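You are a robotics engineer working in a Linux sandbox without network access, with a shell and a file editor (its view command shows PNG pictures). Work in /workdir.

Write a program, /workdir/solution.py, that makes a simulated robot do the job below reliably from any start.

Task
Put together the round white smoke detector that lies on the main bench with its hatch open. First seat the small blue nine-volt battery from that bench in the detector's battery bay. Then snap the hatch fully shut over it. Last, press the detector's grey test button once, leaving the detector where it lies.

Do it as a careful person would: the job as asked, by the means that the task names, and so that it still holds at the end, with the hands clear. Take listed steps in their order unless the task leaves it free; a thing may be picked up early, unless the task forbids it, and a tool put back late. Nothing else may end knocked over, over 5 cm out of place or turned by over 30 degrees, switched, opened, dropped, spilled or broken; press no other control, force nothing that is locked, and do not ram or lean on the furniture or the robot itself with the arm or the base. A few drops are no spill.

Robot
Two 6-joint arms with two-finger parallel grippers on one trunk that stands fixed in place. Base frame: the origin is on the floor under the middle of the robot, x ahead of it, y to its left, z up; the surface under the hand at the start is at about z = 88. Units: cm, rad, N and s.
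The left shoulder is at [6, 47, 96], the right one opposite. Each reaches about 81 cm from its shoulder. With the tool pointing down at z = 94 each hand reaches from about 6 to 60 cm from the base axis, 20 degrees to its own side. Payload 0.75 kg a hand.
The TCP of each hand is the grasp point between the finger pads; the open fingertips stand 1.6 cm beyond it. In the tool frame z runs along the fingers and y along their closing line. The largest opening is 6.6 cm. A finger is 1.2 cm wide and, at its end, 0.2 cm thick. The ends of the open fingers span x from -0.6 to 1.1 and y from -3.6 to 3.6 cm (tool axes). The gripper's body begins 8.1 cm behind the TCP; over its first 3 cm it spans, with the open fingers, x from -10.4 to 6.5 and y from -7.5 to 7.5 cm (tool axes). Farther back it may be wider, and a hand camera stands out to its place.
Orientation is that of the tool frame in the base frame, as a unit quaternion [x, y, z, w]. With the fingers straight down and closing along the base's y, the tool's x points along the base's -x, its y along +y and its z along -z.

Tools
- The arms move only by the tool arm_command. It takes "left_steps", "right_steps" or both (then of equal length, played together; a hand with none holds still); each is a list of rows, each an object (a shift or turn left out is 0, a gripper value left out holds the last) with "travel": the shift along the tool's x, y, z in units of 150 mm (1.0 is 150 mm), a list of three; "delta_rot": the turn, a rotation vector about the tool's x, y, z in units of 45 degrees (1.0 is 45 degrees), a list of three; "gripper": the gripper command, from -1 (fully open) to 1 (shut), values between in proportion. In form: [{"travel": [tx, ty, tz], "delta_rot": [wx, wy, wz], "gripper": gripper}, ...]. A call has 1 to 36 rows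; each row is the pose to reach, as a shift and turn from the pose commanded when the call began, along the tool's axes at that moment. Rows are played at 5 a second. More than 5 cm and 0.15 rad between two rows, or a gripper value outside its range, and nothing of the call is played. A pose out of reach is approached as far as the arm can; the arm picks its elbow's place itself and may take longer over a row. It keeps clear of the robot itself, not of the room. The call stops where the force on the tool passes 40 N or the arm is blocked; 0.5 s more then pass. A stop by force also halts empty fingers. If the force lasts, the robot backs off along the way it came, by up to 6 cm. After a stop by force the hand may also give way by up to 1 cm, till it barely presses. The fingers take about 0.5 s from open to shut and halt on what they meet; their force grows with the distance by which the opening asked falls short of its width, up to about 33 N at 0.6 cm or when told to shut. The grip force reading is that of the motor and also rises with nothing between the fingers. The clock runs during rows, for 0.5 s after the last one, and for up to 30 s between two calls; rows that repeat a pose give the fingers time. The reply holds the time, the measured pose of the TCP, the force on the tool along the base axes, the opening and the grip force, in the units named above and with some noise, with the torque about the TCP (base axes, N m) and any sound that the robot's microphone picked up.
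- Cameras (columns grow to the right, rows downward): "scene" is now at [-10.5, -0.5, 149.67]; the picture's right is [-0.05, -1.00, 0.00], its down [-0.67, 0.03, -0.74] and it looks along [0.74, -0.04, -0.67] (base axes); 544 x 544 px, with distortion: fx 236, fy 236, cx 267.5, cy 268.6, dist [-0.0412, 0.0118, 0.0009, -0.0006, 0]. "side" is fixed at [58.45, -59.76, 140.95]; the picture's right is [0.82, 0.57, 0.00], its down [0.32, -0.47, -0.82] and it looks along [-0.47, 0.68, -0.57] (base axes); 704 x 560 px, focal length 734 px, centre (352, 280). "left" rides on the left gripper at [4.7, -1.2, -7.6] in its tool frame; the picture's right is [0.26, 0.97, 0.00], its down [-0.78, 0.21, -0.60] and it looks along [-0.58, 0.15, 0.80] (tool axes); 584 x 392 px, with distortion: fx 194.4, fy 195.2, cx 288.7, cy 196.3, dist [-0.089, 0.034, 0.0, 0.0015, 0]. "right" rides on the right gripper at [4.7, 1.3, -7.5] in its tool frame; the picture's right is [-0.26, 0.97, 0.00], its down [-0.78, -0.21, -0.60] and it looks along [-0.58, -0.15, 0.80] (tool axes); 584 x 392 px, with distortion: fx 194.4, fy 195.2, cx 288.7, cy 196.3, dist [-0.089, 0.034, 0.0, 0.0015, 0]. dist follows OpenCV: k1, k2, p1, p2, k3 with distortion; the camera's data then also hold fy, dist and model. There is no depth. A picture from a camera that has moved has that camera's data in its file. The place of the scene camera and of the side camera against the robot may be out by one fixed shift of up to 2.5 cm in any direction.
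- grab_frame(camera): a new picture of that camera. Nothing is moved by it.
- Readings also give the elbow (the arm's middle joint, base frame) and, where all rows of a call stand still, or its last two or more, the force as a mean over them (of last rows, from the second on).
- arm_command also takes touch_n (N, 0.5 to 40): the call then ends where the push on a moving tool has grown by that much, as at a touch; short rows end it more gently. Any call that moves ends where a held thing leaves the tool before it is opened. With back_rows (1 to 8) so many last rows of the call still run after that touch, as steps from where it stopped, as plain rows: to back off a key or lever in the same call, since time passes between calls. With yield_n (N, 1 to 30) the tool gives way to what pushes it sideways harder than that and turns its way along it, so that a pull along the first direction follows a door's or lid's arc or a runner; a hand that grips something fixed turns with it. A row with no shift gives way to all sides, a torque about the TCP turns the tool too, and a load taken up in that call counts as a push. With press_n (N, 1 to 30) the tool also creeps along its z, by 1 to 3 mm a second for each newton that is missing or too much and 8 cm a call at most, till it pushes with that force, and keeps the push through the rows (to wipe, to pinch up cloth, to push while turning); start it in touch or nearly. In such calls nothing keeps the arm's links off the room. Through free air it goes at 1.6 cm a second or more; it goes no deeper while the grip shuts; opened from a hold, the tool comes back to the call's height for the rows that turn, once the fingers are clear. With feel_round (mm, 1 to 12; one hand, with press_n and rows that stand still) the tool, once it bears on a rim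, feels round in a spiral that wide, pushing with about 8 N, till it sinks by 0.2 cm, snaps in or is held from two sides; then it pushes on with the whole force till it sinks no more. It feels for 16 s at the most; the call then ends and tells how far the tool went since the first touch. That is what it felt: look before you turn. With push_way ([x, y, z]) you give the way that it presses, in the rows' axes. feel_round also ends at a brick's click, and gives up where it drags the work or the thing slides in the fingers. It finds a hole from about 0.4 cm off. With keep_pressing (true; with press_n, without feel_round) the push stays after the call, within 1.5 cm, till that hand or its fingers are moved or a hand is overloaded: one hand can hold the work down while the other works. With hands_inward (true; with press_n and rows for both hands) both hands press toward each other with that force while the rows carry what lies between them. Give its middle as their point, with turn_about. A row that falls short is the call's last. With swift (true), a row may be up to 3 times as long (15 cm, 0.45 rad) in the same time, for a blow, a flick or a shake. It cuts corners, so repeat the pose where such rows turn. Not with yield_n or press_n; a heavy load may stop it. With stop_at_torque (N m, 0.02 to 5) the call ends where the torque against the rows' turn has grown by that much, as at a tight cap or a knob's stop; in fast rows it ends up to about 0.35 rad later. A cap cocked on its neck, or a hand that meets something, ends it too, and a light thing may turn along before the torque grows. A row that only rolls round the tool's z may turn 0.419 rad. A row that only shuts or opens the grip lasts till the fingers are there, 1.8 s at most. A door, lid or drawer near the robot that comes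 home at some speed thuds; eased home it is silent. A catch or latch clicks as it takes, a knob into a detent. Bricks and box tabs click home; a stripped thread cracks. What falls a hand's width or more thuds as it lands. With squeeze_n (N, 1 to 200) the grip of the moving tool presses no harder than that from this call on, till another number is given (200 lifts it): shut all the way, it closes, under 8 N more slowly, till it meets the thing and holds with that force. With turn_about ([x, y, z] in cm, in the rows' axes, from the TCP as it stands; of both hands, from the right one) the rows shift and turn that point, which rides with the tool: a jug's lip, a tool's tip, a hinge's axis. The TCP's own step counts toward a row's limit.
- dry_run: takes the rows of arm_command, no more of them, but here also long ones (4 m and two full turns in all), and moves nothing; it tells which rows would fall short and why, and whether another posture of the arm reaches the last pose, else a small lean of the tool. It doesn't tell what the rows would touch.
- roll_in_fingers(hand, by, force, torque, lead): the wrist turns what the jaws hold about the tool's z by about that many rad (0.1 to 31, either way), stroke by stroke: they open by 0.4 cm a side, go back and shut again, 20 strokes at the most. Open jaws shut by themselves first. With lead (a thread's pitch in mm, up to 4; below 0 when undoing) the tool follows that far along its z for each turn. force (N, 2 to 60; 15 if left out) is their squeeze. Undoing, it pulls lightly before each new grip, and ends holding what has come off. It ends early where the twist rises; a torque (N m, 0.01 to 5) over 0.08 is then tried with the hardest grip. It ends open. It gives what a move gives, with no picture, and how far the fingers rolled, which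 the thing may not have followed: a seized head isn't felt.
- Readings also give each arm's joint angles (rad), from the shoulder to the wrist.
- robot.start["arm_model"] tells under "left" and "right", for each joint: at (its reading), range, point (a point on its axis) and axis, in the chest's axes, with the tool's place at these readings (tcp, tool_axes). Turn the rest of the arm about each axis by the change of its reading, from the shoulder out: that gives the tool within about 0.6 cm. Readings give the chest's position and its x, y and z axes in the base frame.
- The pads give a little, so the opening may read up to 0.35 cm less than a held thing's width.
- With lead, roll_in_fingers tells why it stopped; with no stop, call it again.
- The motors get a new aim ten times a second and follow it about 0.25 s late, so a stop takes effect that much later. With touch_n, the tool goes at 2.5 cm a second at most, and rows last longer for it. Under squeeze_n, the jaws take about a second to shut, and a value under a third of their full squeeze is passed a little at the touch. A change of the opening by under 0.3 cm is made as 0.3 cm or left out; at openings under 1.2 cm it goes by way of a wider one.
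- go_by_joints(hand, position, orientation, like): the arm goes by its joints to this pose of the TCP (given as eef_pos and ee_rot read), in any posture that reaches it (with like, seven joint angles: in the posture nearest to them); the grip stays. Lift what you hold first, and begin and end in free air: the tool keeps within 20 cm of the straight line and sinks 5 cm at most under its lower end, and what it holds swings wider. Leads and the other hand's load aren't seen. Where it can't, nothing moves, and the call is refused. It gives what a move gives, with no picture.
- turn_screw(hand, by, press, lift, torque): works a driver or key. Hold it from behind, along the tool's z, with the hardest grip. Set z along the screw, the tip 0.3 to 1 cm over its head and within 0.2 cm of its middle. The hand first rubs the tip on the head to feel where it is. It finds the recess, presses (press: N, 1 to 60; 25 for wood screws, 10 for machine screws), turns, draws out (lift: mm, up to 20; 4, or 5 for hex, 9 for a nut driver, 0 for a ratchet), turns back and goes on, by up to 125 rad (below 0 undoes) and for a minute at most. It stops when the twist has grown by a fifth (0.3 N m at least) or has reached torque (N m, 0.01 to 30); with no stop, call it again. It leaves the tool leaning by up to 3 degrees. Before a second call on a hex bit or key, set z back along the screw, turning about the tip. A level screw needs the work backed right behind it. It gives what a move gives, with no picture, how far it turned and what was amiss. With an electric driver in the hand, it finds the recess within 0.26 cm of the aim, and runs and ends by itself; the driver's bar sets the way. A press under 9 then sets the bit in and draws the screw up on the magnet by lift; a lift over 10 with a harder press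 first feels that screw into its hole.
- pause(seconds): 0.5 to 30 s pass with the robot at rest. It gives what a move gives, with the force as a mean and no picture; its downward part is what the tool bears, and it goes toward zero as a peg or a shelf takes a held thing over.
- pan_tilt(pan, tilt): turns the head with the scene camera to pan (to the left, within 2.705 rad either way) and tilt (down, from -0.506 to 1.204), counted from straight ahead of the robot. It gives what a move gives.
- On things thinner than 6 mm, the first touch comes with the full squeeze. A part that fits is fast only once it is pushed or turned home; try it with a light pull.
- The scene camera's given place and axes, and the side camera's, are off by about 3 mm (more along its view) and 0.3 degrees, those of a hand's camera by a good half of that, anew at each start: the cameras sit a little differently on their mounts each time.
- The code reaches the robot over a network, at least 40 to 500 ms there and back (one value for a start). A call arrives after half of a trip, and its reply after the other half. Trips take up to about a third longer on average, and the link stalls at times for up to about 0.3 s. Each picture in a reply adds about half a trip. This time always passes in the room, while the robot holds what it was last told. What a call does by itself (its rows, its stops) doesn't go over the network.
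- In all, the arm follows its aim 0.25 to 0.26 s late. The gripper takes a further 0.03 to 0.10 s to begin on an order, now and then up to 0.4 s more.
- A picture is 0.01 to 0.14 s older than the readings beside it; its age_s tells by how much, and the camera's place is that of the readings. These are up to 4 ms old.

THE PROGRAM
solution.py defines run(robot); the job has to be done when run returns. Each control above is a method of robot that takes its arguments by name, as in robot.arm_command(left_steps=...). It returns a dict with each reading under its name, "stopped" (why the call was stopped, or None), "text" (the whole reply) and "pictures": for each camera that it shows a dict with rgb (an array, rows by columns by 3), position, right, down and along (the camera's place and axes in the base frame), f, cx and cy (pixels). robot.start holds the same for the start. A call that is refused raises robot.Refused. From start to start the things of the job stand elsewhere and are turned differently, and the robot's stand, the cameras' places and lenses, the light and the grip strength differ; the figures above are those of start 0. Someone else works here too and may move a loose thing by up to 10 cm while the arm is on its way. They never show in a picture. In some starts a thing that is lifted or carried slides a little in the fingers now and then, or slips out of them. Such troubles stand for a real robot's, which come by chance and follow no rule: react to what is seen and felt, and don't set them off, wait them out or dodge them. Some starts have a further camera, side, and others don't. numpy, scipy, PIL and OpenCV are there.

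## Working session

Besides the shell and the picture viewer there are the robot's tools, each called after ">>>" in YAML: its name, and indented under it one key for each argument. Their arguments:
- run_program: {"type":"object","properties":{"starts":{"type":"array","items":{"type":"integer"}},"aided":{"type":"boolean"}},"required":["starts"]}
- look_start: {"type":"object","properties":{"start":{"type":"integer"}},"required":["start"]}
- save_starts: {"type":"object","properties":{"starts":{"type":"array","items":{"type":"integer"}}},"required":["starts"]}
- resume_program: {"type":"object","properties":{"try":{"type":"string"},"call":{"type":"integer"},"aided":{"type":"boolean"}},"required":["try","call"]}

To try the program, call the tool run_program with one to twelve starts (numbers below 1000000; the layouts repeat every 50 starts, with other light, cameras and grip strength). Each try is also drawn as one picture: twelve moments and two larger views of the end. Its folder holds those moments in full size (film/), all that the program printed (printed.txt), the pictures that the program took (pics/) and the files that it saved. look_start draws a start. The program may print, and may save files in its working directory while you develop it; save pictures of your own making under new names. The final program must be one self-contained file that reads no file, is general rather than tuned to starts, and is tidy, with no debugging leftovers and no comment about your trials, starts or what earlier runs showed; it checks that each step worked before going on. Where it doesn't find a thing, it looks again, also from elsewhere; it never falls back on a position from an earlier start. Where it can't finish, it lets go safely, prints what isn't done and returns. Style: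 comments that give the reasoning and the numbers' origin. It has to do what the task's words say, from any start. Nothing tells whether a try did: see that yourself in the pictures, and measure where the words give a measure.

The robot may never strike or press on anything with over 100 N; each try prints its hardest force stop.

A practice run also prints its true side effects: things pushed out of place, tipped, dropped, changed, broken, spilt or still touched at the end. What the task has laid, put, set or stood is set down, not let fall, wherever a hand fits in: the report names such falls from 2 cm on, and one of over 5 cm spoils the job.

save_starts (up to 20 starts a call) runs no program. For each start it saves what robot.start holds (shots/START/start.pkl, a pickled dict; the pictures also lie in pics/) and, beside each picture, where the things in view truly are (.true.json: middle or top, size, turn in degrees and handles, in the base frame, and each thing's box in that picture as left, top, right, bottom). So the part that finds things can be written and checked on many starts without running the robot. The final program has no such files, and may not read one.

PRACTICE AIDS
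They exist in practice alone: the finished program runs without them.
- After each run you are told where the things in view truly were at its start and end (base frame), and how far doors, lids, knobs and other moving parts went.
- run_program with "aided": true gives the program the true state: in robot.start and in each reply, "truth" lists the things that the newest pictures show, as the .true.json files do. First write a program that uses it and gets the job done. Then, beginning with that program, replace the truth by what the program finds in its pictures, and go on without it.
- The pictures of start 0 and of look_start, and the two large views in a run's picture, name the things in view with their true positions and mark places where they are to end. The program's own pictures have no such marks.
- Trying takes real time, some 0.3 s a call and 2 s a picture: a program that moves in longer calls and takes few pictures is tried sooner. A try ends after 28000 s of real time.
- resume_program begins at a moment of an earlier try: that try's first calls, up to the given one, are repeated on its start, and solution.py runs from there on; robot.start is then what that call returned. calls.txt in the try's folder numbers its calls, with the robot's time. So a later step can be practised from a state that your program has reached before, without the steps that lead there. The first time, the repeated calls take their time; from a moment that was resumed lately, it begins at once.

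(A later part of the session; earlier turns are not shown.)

>>> run_program:
  starts: [40,41,42,43,44,45,46,47,48,49]

```text
start 40: the program ran to its end; ended at 151 s after 70 calls; force stops 0; side effects: none; picture: runs/026_start40/film.png
truly, at the start (base frame, cm): nine-volt battery middle [28.9, -6.5, 88.8], turned -165.0 degrees; detector battery bay top [33.0, 4.9, 89.2], turned -90.0 degrees; battery hatch middle [36.1, 5.0, 94.8], turned to 105.0 degrees (shut 0.0, open 105.0); detector test button middle [38.0, 6.0, 92.2], slid to -0.0 (shut 0.0, open 0.4); battery contact springs middle [33.0, 2.5, 90.2], slid to -0.0 (shut 0.0, open 0.5); smoke detector middle [35.0, 5.0, 89.8], turned -90.0 degrees; filled trim board middle [55.0, -25.0, 88.9], turned -88.0 degrees; marked drawer front middle [59.0, 7.0, 90.1], turned -90.0 degrees
truly, at the end (base frame, cm): nine-volt battery middle [33.0, 5.1, 90.0], turned -91.0 degrees; detector battery bay top [33.0, 5.0, 89.2], turned -91.0 degrees; battery hatch middle [32.0, 5.1, 91.6], turned to -0.0 degrees (shut 0.0, open 105.0); detector test button middle [38.0, 6.0, 92.2], slid to -0.0 (shut 0.0, open 0.4); smoke detector middle [35.0, 5.1, 89.8], turned -91.0 degrees; mitred return piece middle [52.0, -45.0, 88.9], turned -90.0 degrees; freshly filled sample board middle [30.0, -63.0, 88.9], turned -93.0 degrees; battery contact springs middle [32.9, 2.5, 90.2], slid to 0.08 (shut 0.0, open 0.5); filled trim board middle [55.0, -25.0, 88.9], turned -88.0 degrees; mitred return piece middle [52.0, -52.5, 88.9], turned -85.0 degrees; right runner screw middle [59.0, 34.0, 89.6], slid to 1.4 (shut 0.0, open 1.4)
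truly, parts that move: battery hatch turns from 0 (shut) to 105 (open) degrees: 105 at the start, -0 to 105 on the way, -0 at the end; detector test button slides from 0 (shut) to 4 (open) mm: -0 at the start, -0 to 4 on the way, -0 at the end; battery contact springs slides from 0 (shut) to 5 (open) mm: -0 at the start, -0 to 2.1 on the way, 0.8 at the end; right runner screw slides from 0 (shut) to 14 (open) mm: 14 at the start, 14 to 14 on the way, 14 at the end; glue gun switch turns from -25 (shut) to 25 (open) degrees: -25 at the start, -25 to -25 on the way, -25 at the end; middle runner screw slides from 0 (shut) to 14 (open) mm: 0 at the start, 0 to 0 on the way, 0 at the end; left runner screw slides from 0 (shut) to 14 (open) mm: 0 at the start, 0 to 0 on the way, 0 at the end
Trying again: the battery is not in sight.
Done: the battery is seated, the hatch is shut and the test button has been pressed.

start 41: the program ran to its end; ended at 201 s after 87 calls; force stops 0; side effects: none; picture: runs/026_start41/film.png
truly, at the start (base frame, cm): nine-volt battery middle [49.8, -6.6, 88.8], turned -94.0 degrees; detector battery bay top [38.0, 4.9, 89.2], turned -90.0 degrees; battery hatch middle [41.1, 5.0, 94.8], turned to 105.0 degrees (shut 0.0, open 105.0); detector test button middle [43.0, 6.0, 92.2], slid to -0.0 (shut 0.0, open 0.4); battery contact springs middle [38.0, 2.5, 90.2], slid to -0.0 (shut 0.0, open 0.5); smoke detector middle [40.0, 5.0, 89.8], turned -90.0 degrees; filled trim board middle [60.0, -25.0, 88.9], turned -88.0 degrees; marked drawer front middle [64.0, 7.0, 90.1], turned -90.0 degrees
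truly, at the end (base frame, cm): nine-volt battery middle [38.0, 5.1, 90.0], turned -90.0 degrees; detector battery bay top [38.0, 5.0, 89.2], turned -90.0 degrees; battery hatch middle [37.0, 5.1, 91.6], turned to -0.0 degrees (shut 0.0, open 105.0); detector test button middle [43.0, 6.1, 92.2], slid to -0.0 (shut 0.0, open 0.4); freshly filled sample board middle [35.0, -63.0, 88.9], turned -93.0 degrees; smoke detector middle [40.0, 5.1, 89.8], turned -90.0 degrees; battery contact springs middle [38.0, 2.5, 90.2], slid to 0.08 (shut 0.0, open 0.5); mitred return piece middle [57.0, -45.0, 88.9], turned -90.0 degrees; filled trim board middle [60.0, -25.0, 88.9], turned -88.0 degrees; mitred return piece middle [57.0, -52.5, 88.9], turned -85.0 degrees
truly, parts that move: battery hatch turns from 0 (shut) to 105 (open) degrees: 105 at the start, -0 to 105 on the way, -0 at the end; detector test button slides from 0 (shut) to 4 (open) mm: -0 at the start, -0 to 4 on the way, -0 at the end; battery contact springs slides from 0 (shut) to 5 (open) mm: -0 at the start, -0 to 0.8 on the way, 0.8 at the end; glue gun switch turns from -25 (shut) to 25 (open) degrees: -25 at the start, -25 to -25 on the way, -25 at the end; glue gun trigger slides from 0 (shut) to 9 (open) mm: -0 at the start, -0 to -0 on the way, -0 at the end
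Trying again: the battery has slipped from the fingers.
Done: the battery is seated, the hatch is shut and the test button has been pressed.

start 42: the program ran to its end; ended at 199 s after 84 calls; force stops 0; side effects: none; picture: runs/026_start42/film.png
truly, at the start (base frame, cm): nine-volt battery middle [35.1, -31.2, 88.8], turned 0.0 degrees; detector battery bay top [38.0, -0.1, 89.2], turned -90.0 degrees; battery hatch middle [41.1, 0.0, 94.8], turned to 105.0 degrees (shut 0.0, open 105.0); detector test button middle [43.0, 1.0, 92.2], slid to -0.0 (shut 0.0, open 0.4); battery contact springs middle [38.0, -2.5, 90.2], slid to -0.0 (shut 0.0, open 0.5); smoke detector middle [40.0, 0.0, 89.8], turned -90.0 degrees; filled trim board middle [60.0, -30.0, 88.9], turned -88.0 degrees; marked drawer front middle [64.0, 2.0, 90.1], turned -90.0 degrees
truly, at the end (base frame, cm): nine-volt battery middle [40.4, -0.2, 90.0], turned -82.0 degrees; detector battery bay top [40.6, -0.3, 89.2], turned -82.0 degrees; battery hatch middle [39.6, -0.4, 91.6], turned to -0.0 degrees (shut 0.0, open 105.0); detector test button middle [45.3, 1.5, 92.2], slid to -0.0 (shut 0.0, open 0.4); battery contact springs middle [40.9, -2.8, 90.2], slid to 0.08 (shut 0.0, open 0.5); filled trim board middle [60.0, -30.0, 88.9], turned -88.0 degrees; mitred return piece middle [57.0, -50.0, 88.9], turned -90.0 degrees; freshly filled sample board middle [35.0, -68.0, 88.9], turned -93.0 degrees; smoke detector middle [42.5, 0.1, 89.8], turned -82.0 degrees; mitred return piece middle [57.0, -57.5, 88.9], turned -85.0 degrees; freshly glued block middle [31.0, 74.0, 90.5], turned -88.0 degrees
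truly, parts that move: battery hatch turns from 0 (shut) to 105 (open) degrees: 105 at the start, -0 to 105 on the way, -0 at the end; detector test button slides from 0 (shut) to 4 (open) mm: -0 at the start, -0 to 4 on the way, -0 at the end; battery contact springs slides from 0 (shut) to 5 (open) mm: -0 at the start, -0 to 0.8 on the way, 0.8 at the end; glue gun switch turns from -25 (shut) to 25 (open) degrees: -25 at the start, -25 to -25 on the way, -25 at the end; right runner screw slides from 0 (shut) to 14 (open) mm: 14 at the start, 14 to 14 on the way, 14 at the end; middle runner screw slides from 0 (shut) to 14 (open) mm: 0 at the start, 0 to 0 on the way, 0 at the end; glue gun trigger slides from 0 (shut) to 9 (open) mm: -0 at the start, -0 to -0 on the way, -0 at the end
Trying again: the battery is not in sight.
Trying again: the hatch has not clicked shut.
Done: the battery is seated, the hatch is shut and the test button has been pressed.

start 43: the program ran to its end; ended at 115 s after 59 calls; force stops 0; side effects: none; picture: runs/026_start43/film.png
truly, at the start (base frame, cm): nine-volt battery middle [41.5, -4.9, 88.8], turned -9.0 degrees; detector battery bay top [33.0, 4.9, 89.2], turned -90.0 degrees; battery hatch middle [36.1, 5.0, 94.8], turned to 105.0 degrees (shut 0.0, open 105.0); detector test button middle [38.0, 6.0, 92.2], slid to -0.0 (shut 0.0, open 0.4); battery contact springs middle [33.0, 2.5, 90.2], slid to -0.0 (shut 0.0, open 0.5); smoke detector middle [35.0, 5.0, 89.8], turned -90.0 degrees; marked drawer front middle [59.0, 7.0, 90.1], turned -90.0 degrees; filled trim board middle [55.0, -25.0, 88.9], turned -88.0 degrees; right runner screw middle [59.0, 34.0, 89.6], slid to 1.4 (shut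 0.0, open 1.4); middle runner screw middle [59.0, 45.0, 91.0], slid to 0.0 (shut 0.0, open 1.4)
truly, at the end (base frame, cm): nine-volt battery middle [32.9, 4.8, 90.0], turned -89.0 degrees; detector battery bay top [32.9, 4.7, 89.2], turned -89.0 degrees; battery hatch middle [32.0, 4.8, 91.6], turned to -0.0 degrees (shut 0.0, open 105.0); detector test button middle [37.9, 5.9, 92.2], slid to -0.0 (shut 0.0, open 0.4); smoke detector middle [34.9, 4.8, 89.8], turned -89.0 degrees; mitred return piece middle [52.0, -45.0, 88.9], turned -90.0 degrees; battery contact springs middle [33.0, 2.2, 90.2], slid to 0.08 (shut 0.0, open 0.5); freshly filled sample board middle [30.0, -63.0, 88.9], turned -93.0 degrees; filled trim board middle [55.0, -25.0, 88.9], turned -88.0 degrees; mitred return piece middle [52.0, -52.5, 88.9], turned -85.0 degrees; right runner screw middle [59.0, 34.0, 89.6], slid to 1.4 (shut 0.0, open 1.4); middle runner screw middle [59.0, 45.0, 91.0], slid to 0.0 (shut 0.0, open 1.4)
truly, parts that move: battery hatch turns from 0 (shut) to 105 (open) degrees: 105 at the start, -0 to 105 on the way, -0 at the end; detector test button slides from 0 (shut) to 4 (open) mm: -0 at the start, -0 to 4 on the way, -0 at the end; battery contact springs slides from 0 (shut) to 5 (open) mm: -0 at the start, -0 to 0.8 on the way, 0.8 at the end; right runner screw slides from 0 (shut) to 14 (open) mm: 14 at the start, 14 to 14 on the way, 14 at the end; middle runner screw slides from 0 (shut) to 14 (open) mm: 0 at the start, 0 to 0 on the way, 0 at the end; glue gun switch turns from -25 (shut) to 25 (open) degrees: -25 at the start, -25 to -25 on the way, -25 at the end; glue gun trigger slides from 0 (shut) to 9 (open) mm: -0 at the start, -0 to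 -0 on the way, -0 at the end
Done: the battery is seated, the hatch is shut and the test button has been pressed.

start 44: the program ran to its end; ended at 162 s after 74 calls; force stops 0; side effects: none; picture: runs/026_start44/film.png
truly, at the start (base frame, cm): nine-volt battery middle [28.4, -11.6, 88.8], turned -52.0 degrees; detector battery bay top [33.0, 9.9, 89.2], turned -90.0 degrees; battery hatch middle [36.1, 10.0, 94.8], turned to 105.0 degrees (shut 0.0, open 105.0); detector test button middle [38.0, 11.0, 92.2], slid to -0.0 (shut 0.0, open 0.4); smoke detector middle [35.0, 10.0, 89.8], turned -90.0 degrees; battery contact springs middle [33.0, 7.5, 90.2], slid to -0.0 (shut 0.0, open 0.5); marked drawer front middle [59.0, 12.0, 90.1], turned -90.0 degrees; filled trim board middle [55.0, -20.0, 88.9], turned -88.0 degrees; mitred return piece middle [52.0, -40.0, 88.9], turned -90.0 degrees
truly, at the end (base frame, cm): nine-volt battery middle [33.1, 10.3, 90.0], turned -90.0 degrees; detector battery bay top [32.9, 10.2, 89.2], turned -90.0 degrees; battery hatch middle [32.0, 10.3, 91.6], turned to -0.0 degrees (shut 0.0, open 105.0); detector test button middle [37.9, 11.3, 92.2], slid to -0.0 (shut 0.0, open 0.4); smoke detector middle [34.9, 10.3, 89.8], turned -90.0 degrees; freshly filled sample board middle [30.0, -58.0, 88.9], turned -93.0 degrees; battery contact springs middle [32.9, 7.7, 90.2], slid to 0.08 (shut 0.0, open 0.5); mitred return piece middle [52.0, -40.0, 88.9], turned -90.0 degrees; mitred return piece middle [52.0, -47.5, 88.9], turned -85.0 degrees; filled trim board middle [55.0, -20.0, 88.9], turned -88.0 degrees; marked drawer front middle [59.0, 12.0, 90.1], turned -90.0 degrees
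truly, parts that move: battery hatch turns from 0 (shut) to 105 (open) degrees: 105 at the start, -0 to 105 on the way, -0 at the end; detector test button slides from 0 (shut) to 4 (open) mm: -0 at the start, -0 to 4 on the way, -0 at the end; battery contact springs slides from 0 (shut) to 5 (open) mm: -0 at the start, -0 to 0.8 on the way, 0.8 at the end
Done: the battery is seated, the hatch is shut and the test button has been pressed.

start 45: the program ran to its end; ended at 103 s after 53 calls; force stops 0; side effects: none; picture: runs/026_start45/film.png
truly, at the start (base frame, cm): nine-volt battery middle [27.8, -27.0, 88.8], turned 9.0 degrees; detector battery bay top [33.0, -0.1, 89.2], turned -90.0 degrees; battery hatch middle [36.1, 0.0, 94.8], turned to 105.0 degrees (shut 0.0, open 105.0); detector test button middle [38.0, 1.0, 92.2], slid to -0.0 (shut 0.0, open 0.4); battery contact springs middle [33.0, -2.5, 90.2], slid to -0.0 (shut 0.0, open 0.5); smoke detector middle [35.0, 0.0, 89.8], turned -90.0 degrees; filled trim board middle [55.0, -30.0, 88.9], turned -88.0 degrees; mitred return piece middle [52.0, -50.0, 88.9], turned -90.0 degrees; marked drawer front middle [59.0, 2.0, 90.1], turned -90.0 degrees; hinge plate middle [70.0, -33.0, 88.4], turned -80.0 degrees; mitred return piece middle [52.0, -57.5, 88.9], turned -85.0 degrees
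truly, at the end (base frame, cm): nine-volt battery middle [32.9, 0.0, 90.0], turned -90.0 degrees; detector battery bay top [33.0, -0.1, 89.2], turned -90.0 degrees; battery hatch middle [32.0, 0.0, 91.6], turned to -0.0 degrees (shut 0.0, open 105.0); detector test button middle [38.0, 1.0, 92.2], slid to -0.0 (shut 0.0, open 0.4); battery contact springs middle [33.0, -2.6, 90.2], slid to 0.08 (shut 0.0, open 0.5); filled trim board middle [55.0, -30.0, 88.9], turned -88.0 degrees; mitred return piece middle [52.0, -50.0, 88.9], turned -90.0 degrees; smoke detector middle [35.0, 0.0, 89.8], turned -90.0 degrees; freshly filled sample board middle [30.0, -68.0, 88.9], turned -93.0 degrees; mitred return piece middle [52.0, -57.5, 88.9], turned -85.0 degrees; dark pine sample middle [42.5, 69.0, 89.0], turned -87.0 degrees; freshly glued block middle [26.0, 74.0, 90.5], turned -88.0 degrees; freshly glued block middle [32.0, 74.0, 90.5], turned -90.0 degrees
truly, parts that move: battery hatch turns from 0 (shut) to 105 (open) degrees: 105 at the start, -0 to 105 on the way, -0 at the end; detector test button slides from 0 (shut) to 4 (open) mm: -0 at the start, -0 to 4 on the way, -0 at the end; battery contact springs slides from 0 (shut) to 5 (open) mm: -0 at the start, -0 to 0.8 on the way, 0.8 at the end; glue gun switch turns from -25 (shut) to 25 (open) degrees: -25 at the start, -25 to -25 on the way, -25 at the end
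Done: the battery is seated, the hatch is shut and the test button has been pressed.

start 46: the program ran to its end; ended at 172 s after 79 calls; force stops 0; side effects: none; picture: runs/026_start46/film.png
truly, at the start (base frame, cm): nine-volt battery middle [33.5, -19.2, 88.8], turned 90.0 degrees; detector battery bay top [38.0, 4.9, 89.2], turned -90.0 degrees; battery hatch middle [41.1, 5.0, 94.8], turned to 105.0 degrees (shut 0.0, open 105.0); detector test button middle [43.0, 6.0, 92.2], slid to -0.0 (shut 0.0, open 0.4); battery contact springs middle [38.0, 2.5, 90.2], slid to -0.0 (shut 0.0, open 0.5); smoke detector middle [40.0, 5.0, 89.8], turned -90.0 degrees; marked drawer front middle [64.0, 7.0, 90.1], turned -90.0 degrees; filled trim board middle [60.0, -25.0, 88.9], turned -88.0 degrees
truly, at the end (base frame, cm): nine-volt battery middle [38.0, 5.2, 90.0], turned -90.0 degrees; detector battery bay top [38.0, 5.0, 89.2], turned -90.0 degrees; battery hatch middle [37.1, 5.1, 91.6], turned to -0.0 degrees (shut 0.0, open 105.0); detector test button middle [43.0, 6.1, 92.2], slid to -0.0 (shut 0.0, open 0.4); smoke detector middle [40.0, 5.1, 89.8], turned -90.0 degrees; freshly filled sample board middle [35.0, -63.0, 88.9], turned -93.0 degrees; battery contact springs middle [38.0, 2.5, 90.2], slid to 0.08 (shut 0.0, open 0.5); mitred return piece middle [57.0, -45.0, 88.9], turned -90.0 degrees; filled trim board middle [60.0, -25.0, 88.9], turned -88.0 degrees; mitred return piece middle [57.0, -52.5, 88.9], turned -85.0 degrees
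truly, parts that move: battery hatch turns from 0 (shut) to 105 (open) degrees: 105 at the start, -0 to 105 on the way, -0 at the end; detector test button slides from 0 (shut) to 4 (open) mm: -0 at the start, -0 to 4 on the way, -0 at the end; battery contact springs slides from 0 (shut) to 5 (open) mm: -0 at the start, -0 to 1.6 on the way, 0.8 at the end
Trying again: the battery is not where it was.
Done: the battery is seated, the hatch is shut and the test button has been pressed.

start 47: the program ran to its end; ended at 211 s after 107 calls; force stops 0; side effects: none; picture: runs/026_start47/film.png
truly, at the start (base frame, cm): nine-volt battery middle [37.5, -18.8, 88.8], turned -76.0 degrees; detector battery bay top [38.0, 4.9, 89.2], turned -90.0 degrees; battery hatch middle [41.1, 5.0, 94.8], turned to 105.0 degrees (shut 0.0, open 105.0); detector test button middle [43.0, 6.0, 92.2], slid to -0.0 (shut 0.0, open 0.4); smoke detector middle [40.0, 5.0, 89.8], turned -90.0 degrees; battery contact springs middle [38.0, 2.5, 90.2], slid to -0.0 (shut 0.0, open 0.5); marked drawer front middle [64.0, 7.0, 90.1], turned -90.0 degrees; filled trim board middle [60.0, -25.0, 88.9], turned -88.0 degrees
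truly, at the end (base frame, cm): nine-volt battery middle [38.1, 5.2, 90.0], turned -90.0 degrees; detector battery bay top [38.0, 5.1, 89.2], turned -90.0 degrees; battery hatch middle [37.0, 5.2, 91.6], turned to -0.0 degrees (shut 0.0, open 105.0); detector test button middle [42.9, 6.2, 92.2], slid to -0.0 (shut 0.0, open 0.4); freshly filled sample board middle [35.0, -63.0, 88.9], turned -93.0 degrees; smoke detector middle [40.0, 5.2, 89.8], turned -90.0 degrees; battery contact springs middle [38.0, 2.6, 90.2], slid to 0.08 (shut 0.0, open 0.5); mitred return piece middle [57.0, -45.0, 88.9], turned -90.0 degrees; filled trim board middle [60.0, -25.0, 88.9], turned -88.0 degrees; mitred return piece middle [57.0, -52.5, 88.9], turned -85.0 degrees
truly, parts that move: battery hatch turns from 0 (shut) to 105 (open) degrees: 105 at the start, 0 to 105 on the way, -0 at the end; detector test button slides from 0 (shut) to 4 (open) mm: -0 at the start, -0 to 4 on the way, -0 at the end; battery contact springs slides from 0 (shut) to 5 (open) mm: -0 at the start, -0 to 1.1 on the way, 0.8 at the end; glue gun switch turns from -25 (shut) to 25 (open) degrees: -25 at the start, -25 to -25 on the way, -25 at the end; glue gun trigger slides from 0 (shut) to 9 (open) mm: -0 at the start, -0 to -0 on the way, -0 at the end; right runner screw slides from 0 (shut) to 14 (open) mm: 14 at the start, 14 to 14 on the way, 14 at the end; cordless drill chuck turns from 0 (shut) to 360 (open) degrees: 0 at the start, 0 to 0 on the way, 0 at the end
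Trying again: the battery has slipped from the fingers.
Trying again: the battery has slipped from the fingers.
Trying again: the battery is not in sight.
Done: the battery is seated, the hatch is shut and the test button has been pressed.

start 48: the program ran to its end; ended at 141 s after 69 calls; force stops 0; side effects: none; picture: runs/026_start48/film.png
truly, at the start (base frame, cm): nine-volt battery middle [51.1, -9.6, 88.8], turned 133.0 degrees; detector battery bay top [38.0, -0.1, 89.2], turned -90.0 degrees; battery hatch middle [41.1, 0.0, 94.8], turned to 105.0 degrees (shut 0.0, open 105.0); detector test button middle [43.0, 1.0, 92.2], slid to -0.0 (shut 0.0, open 0.4); freshly filled sample board middle [35.0, -68.0, 88.9], turned -93.0 degrees; smoke detector middle [40.0, 0.0, 89.8], turned -90.0 degrees; glued casing on backer middle [36.0, -95.0, 89.5], turned -88.0 degrees; glued casing on backer middle [47.0, -95.0, 89.5], turned -90.0 degrees; sleeved cable splice middle [60.0, -75.0, 88.5], turned 4.0 degrees; sleeved cable splice middle [60.0, -70.0, 88.5], turned 0.0 degrees; mitred return piece middle [57.0, -57.5, 88.9], turned -85.0 degrees; brad strip middle [60.0, -84.0, 88.1], turned -90.0 degrees; mitred return piece middle [57.0, -50.0, 88.9], turned -90.0 degrees; brad strip middle [60.0, -91.5, 88.1], turned -87.0 degrees; marked drawer front middle [64.0, 2.0, 90.1], turned -90.0 degrees; brad strip middle [60.0, -99.0, 88.1], turned -84.0 degrees
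truly, at the end (base frame, cm): nine-volt battery middle [37.8, 0.1, 90.0], turned -91.0 degrees; detector battery bay top [37.9, 0.0, 89.2], turned -91.0 degrees; battery hatch middle [36.9, 0.1, 91.6], turned to -0.0 degrees (shut 0.0, open 105.0); detector test button middle [42.9, 1.1, 92.2], slid to -0.0 (shut 0.0, open 0.4); filled trim board middle [60.0, -30.0, 88.9], turned -88.0 degrees; mitred return piece middle [57.0, -50.0, 88.9], turned -90.0 degrees; freshly filled sample board middle [35.0, -68.0, 88.9], turned -93.0 degrees; smoke detector middle [39.9, 0.1, 89.8], turned -91.0 degrees; mitred return piece middle [57.0, -57.5, 88.9], turned -85.0 degrees; freshly glued block middle [31.0, 74.0, 90.5], turned -88.0 degrees
truly, parts that move: battery hatch turns from 0 (shut) to 105 (open) degrees: 105 at the start, -0 to 105 on the way, -0 at the end; detector test button slides from 0 (shut) to 4 (open) mm: -0 at the start, -0 to 4 on the way, -0 at the end; battery contact springs slides from 0 (shut) to 5 (open) mm: -0 at the start, -0 to 0.8 on the way, 0.8 at the end; glue gun trigger slides from 0 (shut) to 9 (open) mm: -0 at the start, -0 to -0 on the way, -0 at the end; sander paddle switch slides from 0 (shut) to 5 (open) mm: -0 at the start, -0 to -0 on the way, -0 at the end; glue gun switch turns from -25 (shut) to 25 (open) degrees: -25 at the start, -25 to -25 on the way, -25 at the end
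Done: the battery is seated, the hatch is shut and the test button has been pressed.

start 49: the program ran to its end; ended at 95 s after 46 calls; force stops 0; side effects: none; picture: runs/026_start49/film.png
truly, at the start (base frame, cm): nine-volt battery middle [26.9, -20.3, 88.8], turned 97.0 degrees; detector battery bay top [38.0, -0.1, 89.2], turned -90.0 degrees; battery hatch middle [41.1, 0.0, 94.8], turned to 105.0 degrees (shut 0.0, open 105.0); detector test button middle [43.0, 1.0, 92.2], slid to -0.0 (shut 0.0, open 0.4); battery contact springs middle [38.0, -2.5, 90.2], slid to -0.0 (shut 0.0, open 0.5); smoke detector middle [40.0, 0.0, 89.8], turned -90.0 degrees; filled trim board middle [60.0, -30.0, 88.9], turned -88.0 degrees; marked drawer front middle [64.0, 2.0, 90.1], turned -90.0 degrees
truly, at the end (base frame, cm): nine-volt battery middle [37.9, 0.0, 90.0], turned -90.0 degrees; detector battery bay top [37.9, -0.1, 89.2], turned -90.0 degrees; battery hatch middle [37.0, 0.0, 91.6], turned to -0.0 degrees (shut 0.0, open 105.0); detector test button middle [42.9, 0.9, 92.2], slid to -0.0 (shut 0.0, open 0.4); battery contact springs middle [37.9, -2.6, 90.2], slid to 0.08 (shut 0.0, open 0.5); filled trim board middle [60.0, -30.0, 88.9], turned -88.0 degrees; smoke detector middle [39.9, 0.0, 89.8], turned -90.0 degrees; freshly filled sample board middle [35.0, -68.0, 88.9], turned -93.0 degrees; mitred return piece middle [57.0, -50.0, 88.9], turned -90.0 degrees; mitred return piece middle [57.0, -57.5, 88.9], turned -85.0 degrees
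truly, parts that move: battery hatch turns from 0 (shut) to 105 (open) degrees: 105 at the start, -0 to 105 on the way, -0 at the end; detector test button slides from 0 (shut) to 4 (open) mm: -0 at the start, -0 to 4 on the way, -0 at the end; battery contact springs slides from 0 (shut) to 5 (open) mm: -0 at the start, -0 to 0.8 on the way, 0.8 at the end; glue gun switch turns from -25 (shut) to 25 (open) degrees: -25 at the start, -25 to -25 on the way, -25 at the end
Done: the battery is seated, the hatch is shut and the test button has been pressed.
```

```bash
cd /workdir; ls; ls runs | tail -15; cat runs/026_start42/printed.txt; cat runs/026_start42/calls.txt | tail -80
```

```text
dev
pics
runs
shots
solution.py
src
src_v1
src_v2
src_v3
start0
025_start114
025_start117
025_start118
025_start119
025_start120
026_start40
026_start41
026_start42
026_start43
026_start44
026_start45
026_start46
026_start47
026_start48
026_start49
Trying again: the battery is not in sight.
Trying again: the hatch has not clicked shut.
Done: the battery is seated, the hatch is shut and the test button has been pressed.
5 7.6 s pan_tilt
6 7.9 s grab_frame
7 13.4 s arm_command
8 13.8 s grab_frame
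9 20.0 s arm_command
10 20.4 s grab_frame
11 24.6 s arm_command
12 24.9 s grab_frame
13 30.9 s arm_command
14 31.2 s grab_frame
15 34.0 s arm_command
16 34.3 s grab_frame
17 41.8 s arm_command
18 43.7 s arm_command
19 46.7 s arm_command
20 47.1 s grab_frame
21 49.3 s arm_command
22 52.3 s arm_command
23 52.7 s grab_frame
24 55.9 s arm_command
25 56.2 s grab_frame
26 59.0 s arm_command
27 59.3 s grab_frame
28 61.7 s arm_command
29 62.1 s grab_frame
30 64.0 s arm_command
31 65.7 s arm_command
32 67.5 s arm_command
33 67.8 s grab_frame
34 76.4 s arm_command
35 80.0 s arm_command
36 80.4 s grab_frame
37 82.7 s arm_command
38 83.1 s grab_frame
39 86.6 s arm_command
40 87.0 s grab_frame
41 89.3 s arm_command
42 89.7 s grab_frame
43 92.0 s arm_command
44 92.4 s grab_frame
45 94.5 s arm_command
46 94.9 s grab_frame
47 97.1 s arm_command
48 98.9 s arm_command
49 100.8 s arm_command
50 101.1 s grab_frame
51 104.2 s arm_command
52 107.4 s arm_command
53 109.5 s arm_command
54 110.9 s arm_command
55 113.0 s arm_command
56 113.3 s grab_frame
57 118.5 s arm_command
58 126.5 s arm_command
59 130.2 s arm_command
60 130.5 s grab_frame
61 134.4 s arm_command
62 135.8 s arm_command
63 138.5 s arm_command
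64 138.8 s grab_frame
65 144.3 s arm_command
66 144.6 s grab_frame
67 151.4 s arm_command
68 153.1 s arm_command
69 161.2 s arm_command
70 165.2 s arm_command
71 165.6 s grab_frame
72 169.7 s arm_command
73 172.3 s arm_command
74 174.2 s arm_command
75 175.6 s arm_command
76 177.5 s arm_command
77 177.8 s grab_frame
78 182.1 s arm_command
79 182.4 s grab_frame
80 184.3 s arm_command
81 187.2 s arm_command
82 189.0 s arm_command
83 190.9 s arm_command
84 198.8 s arm_command
```

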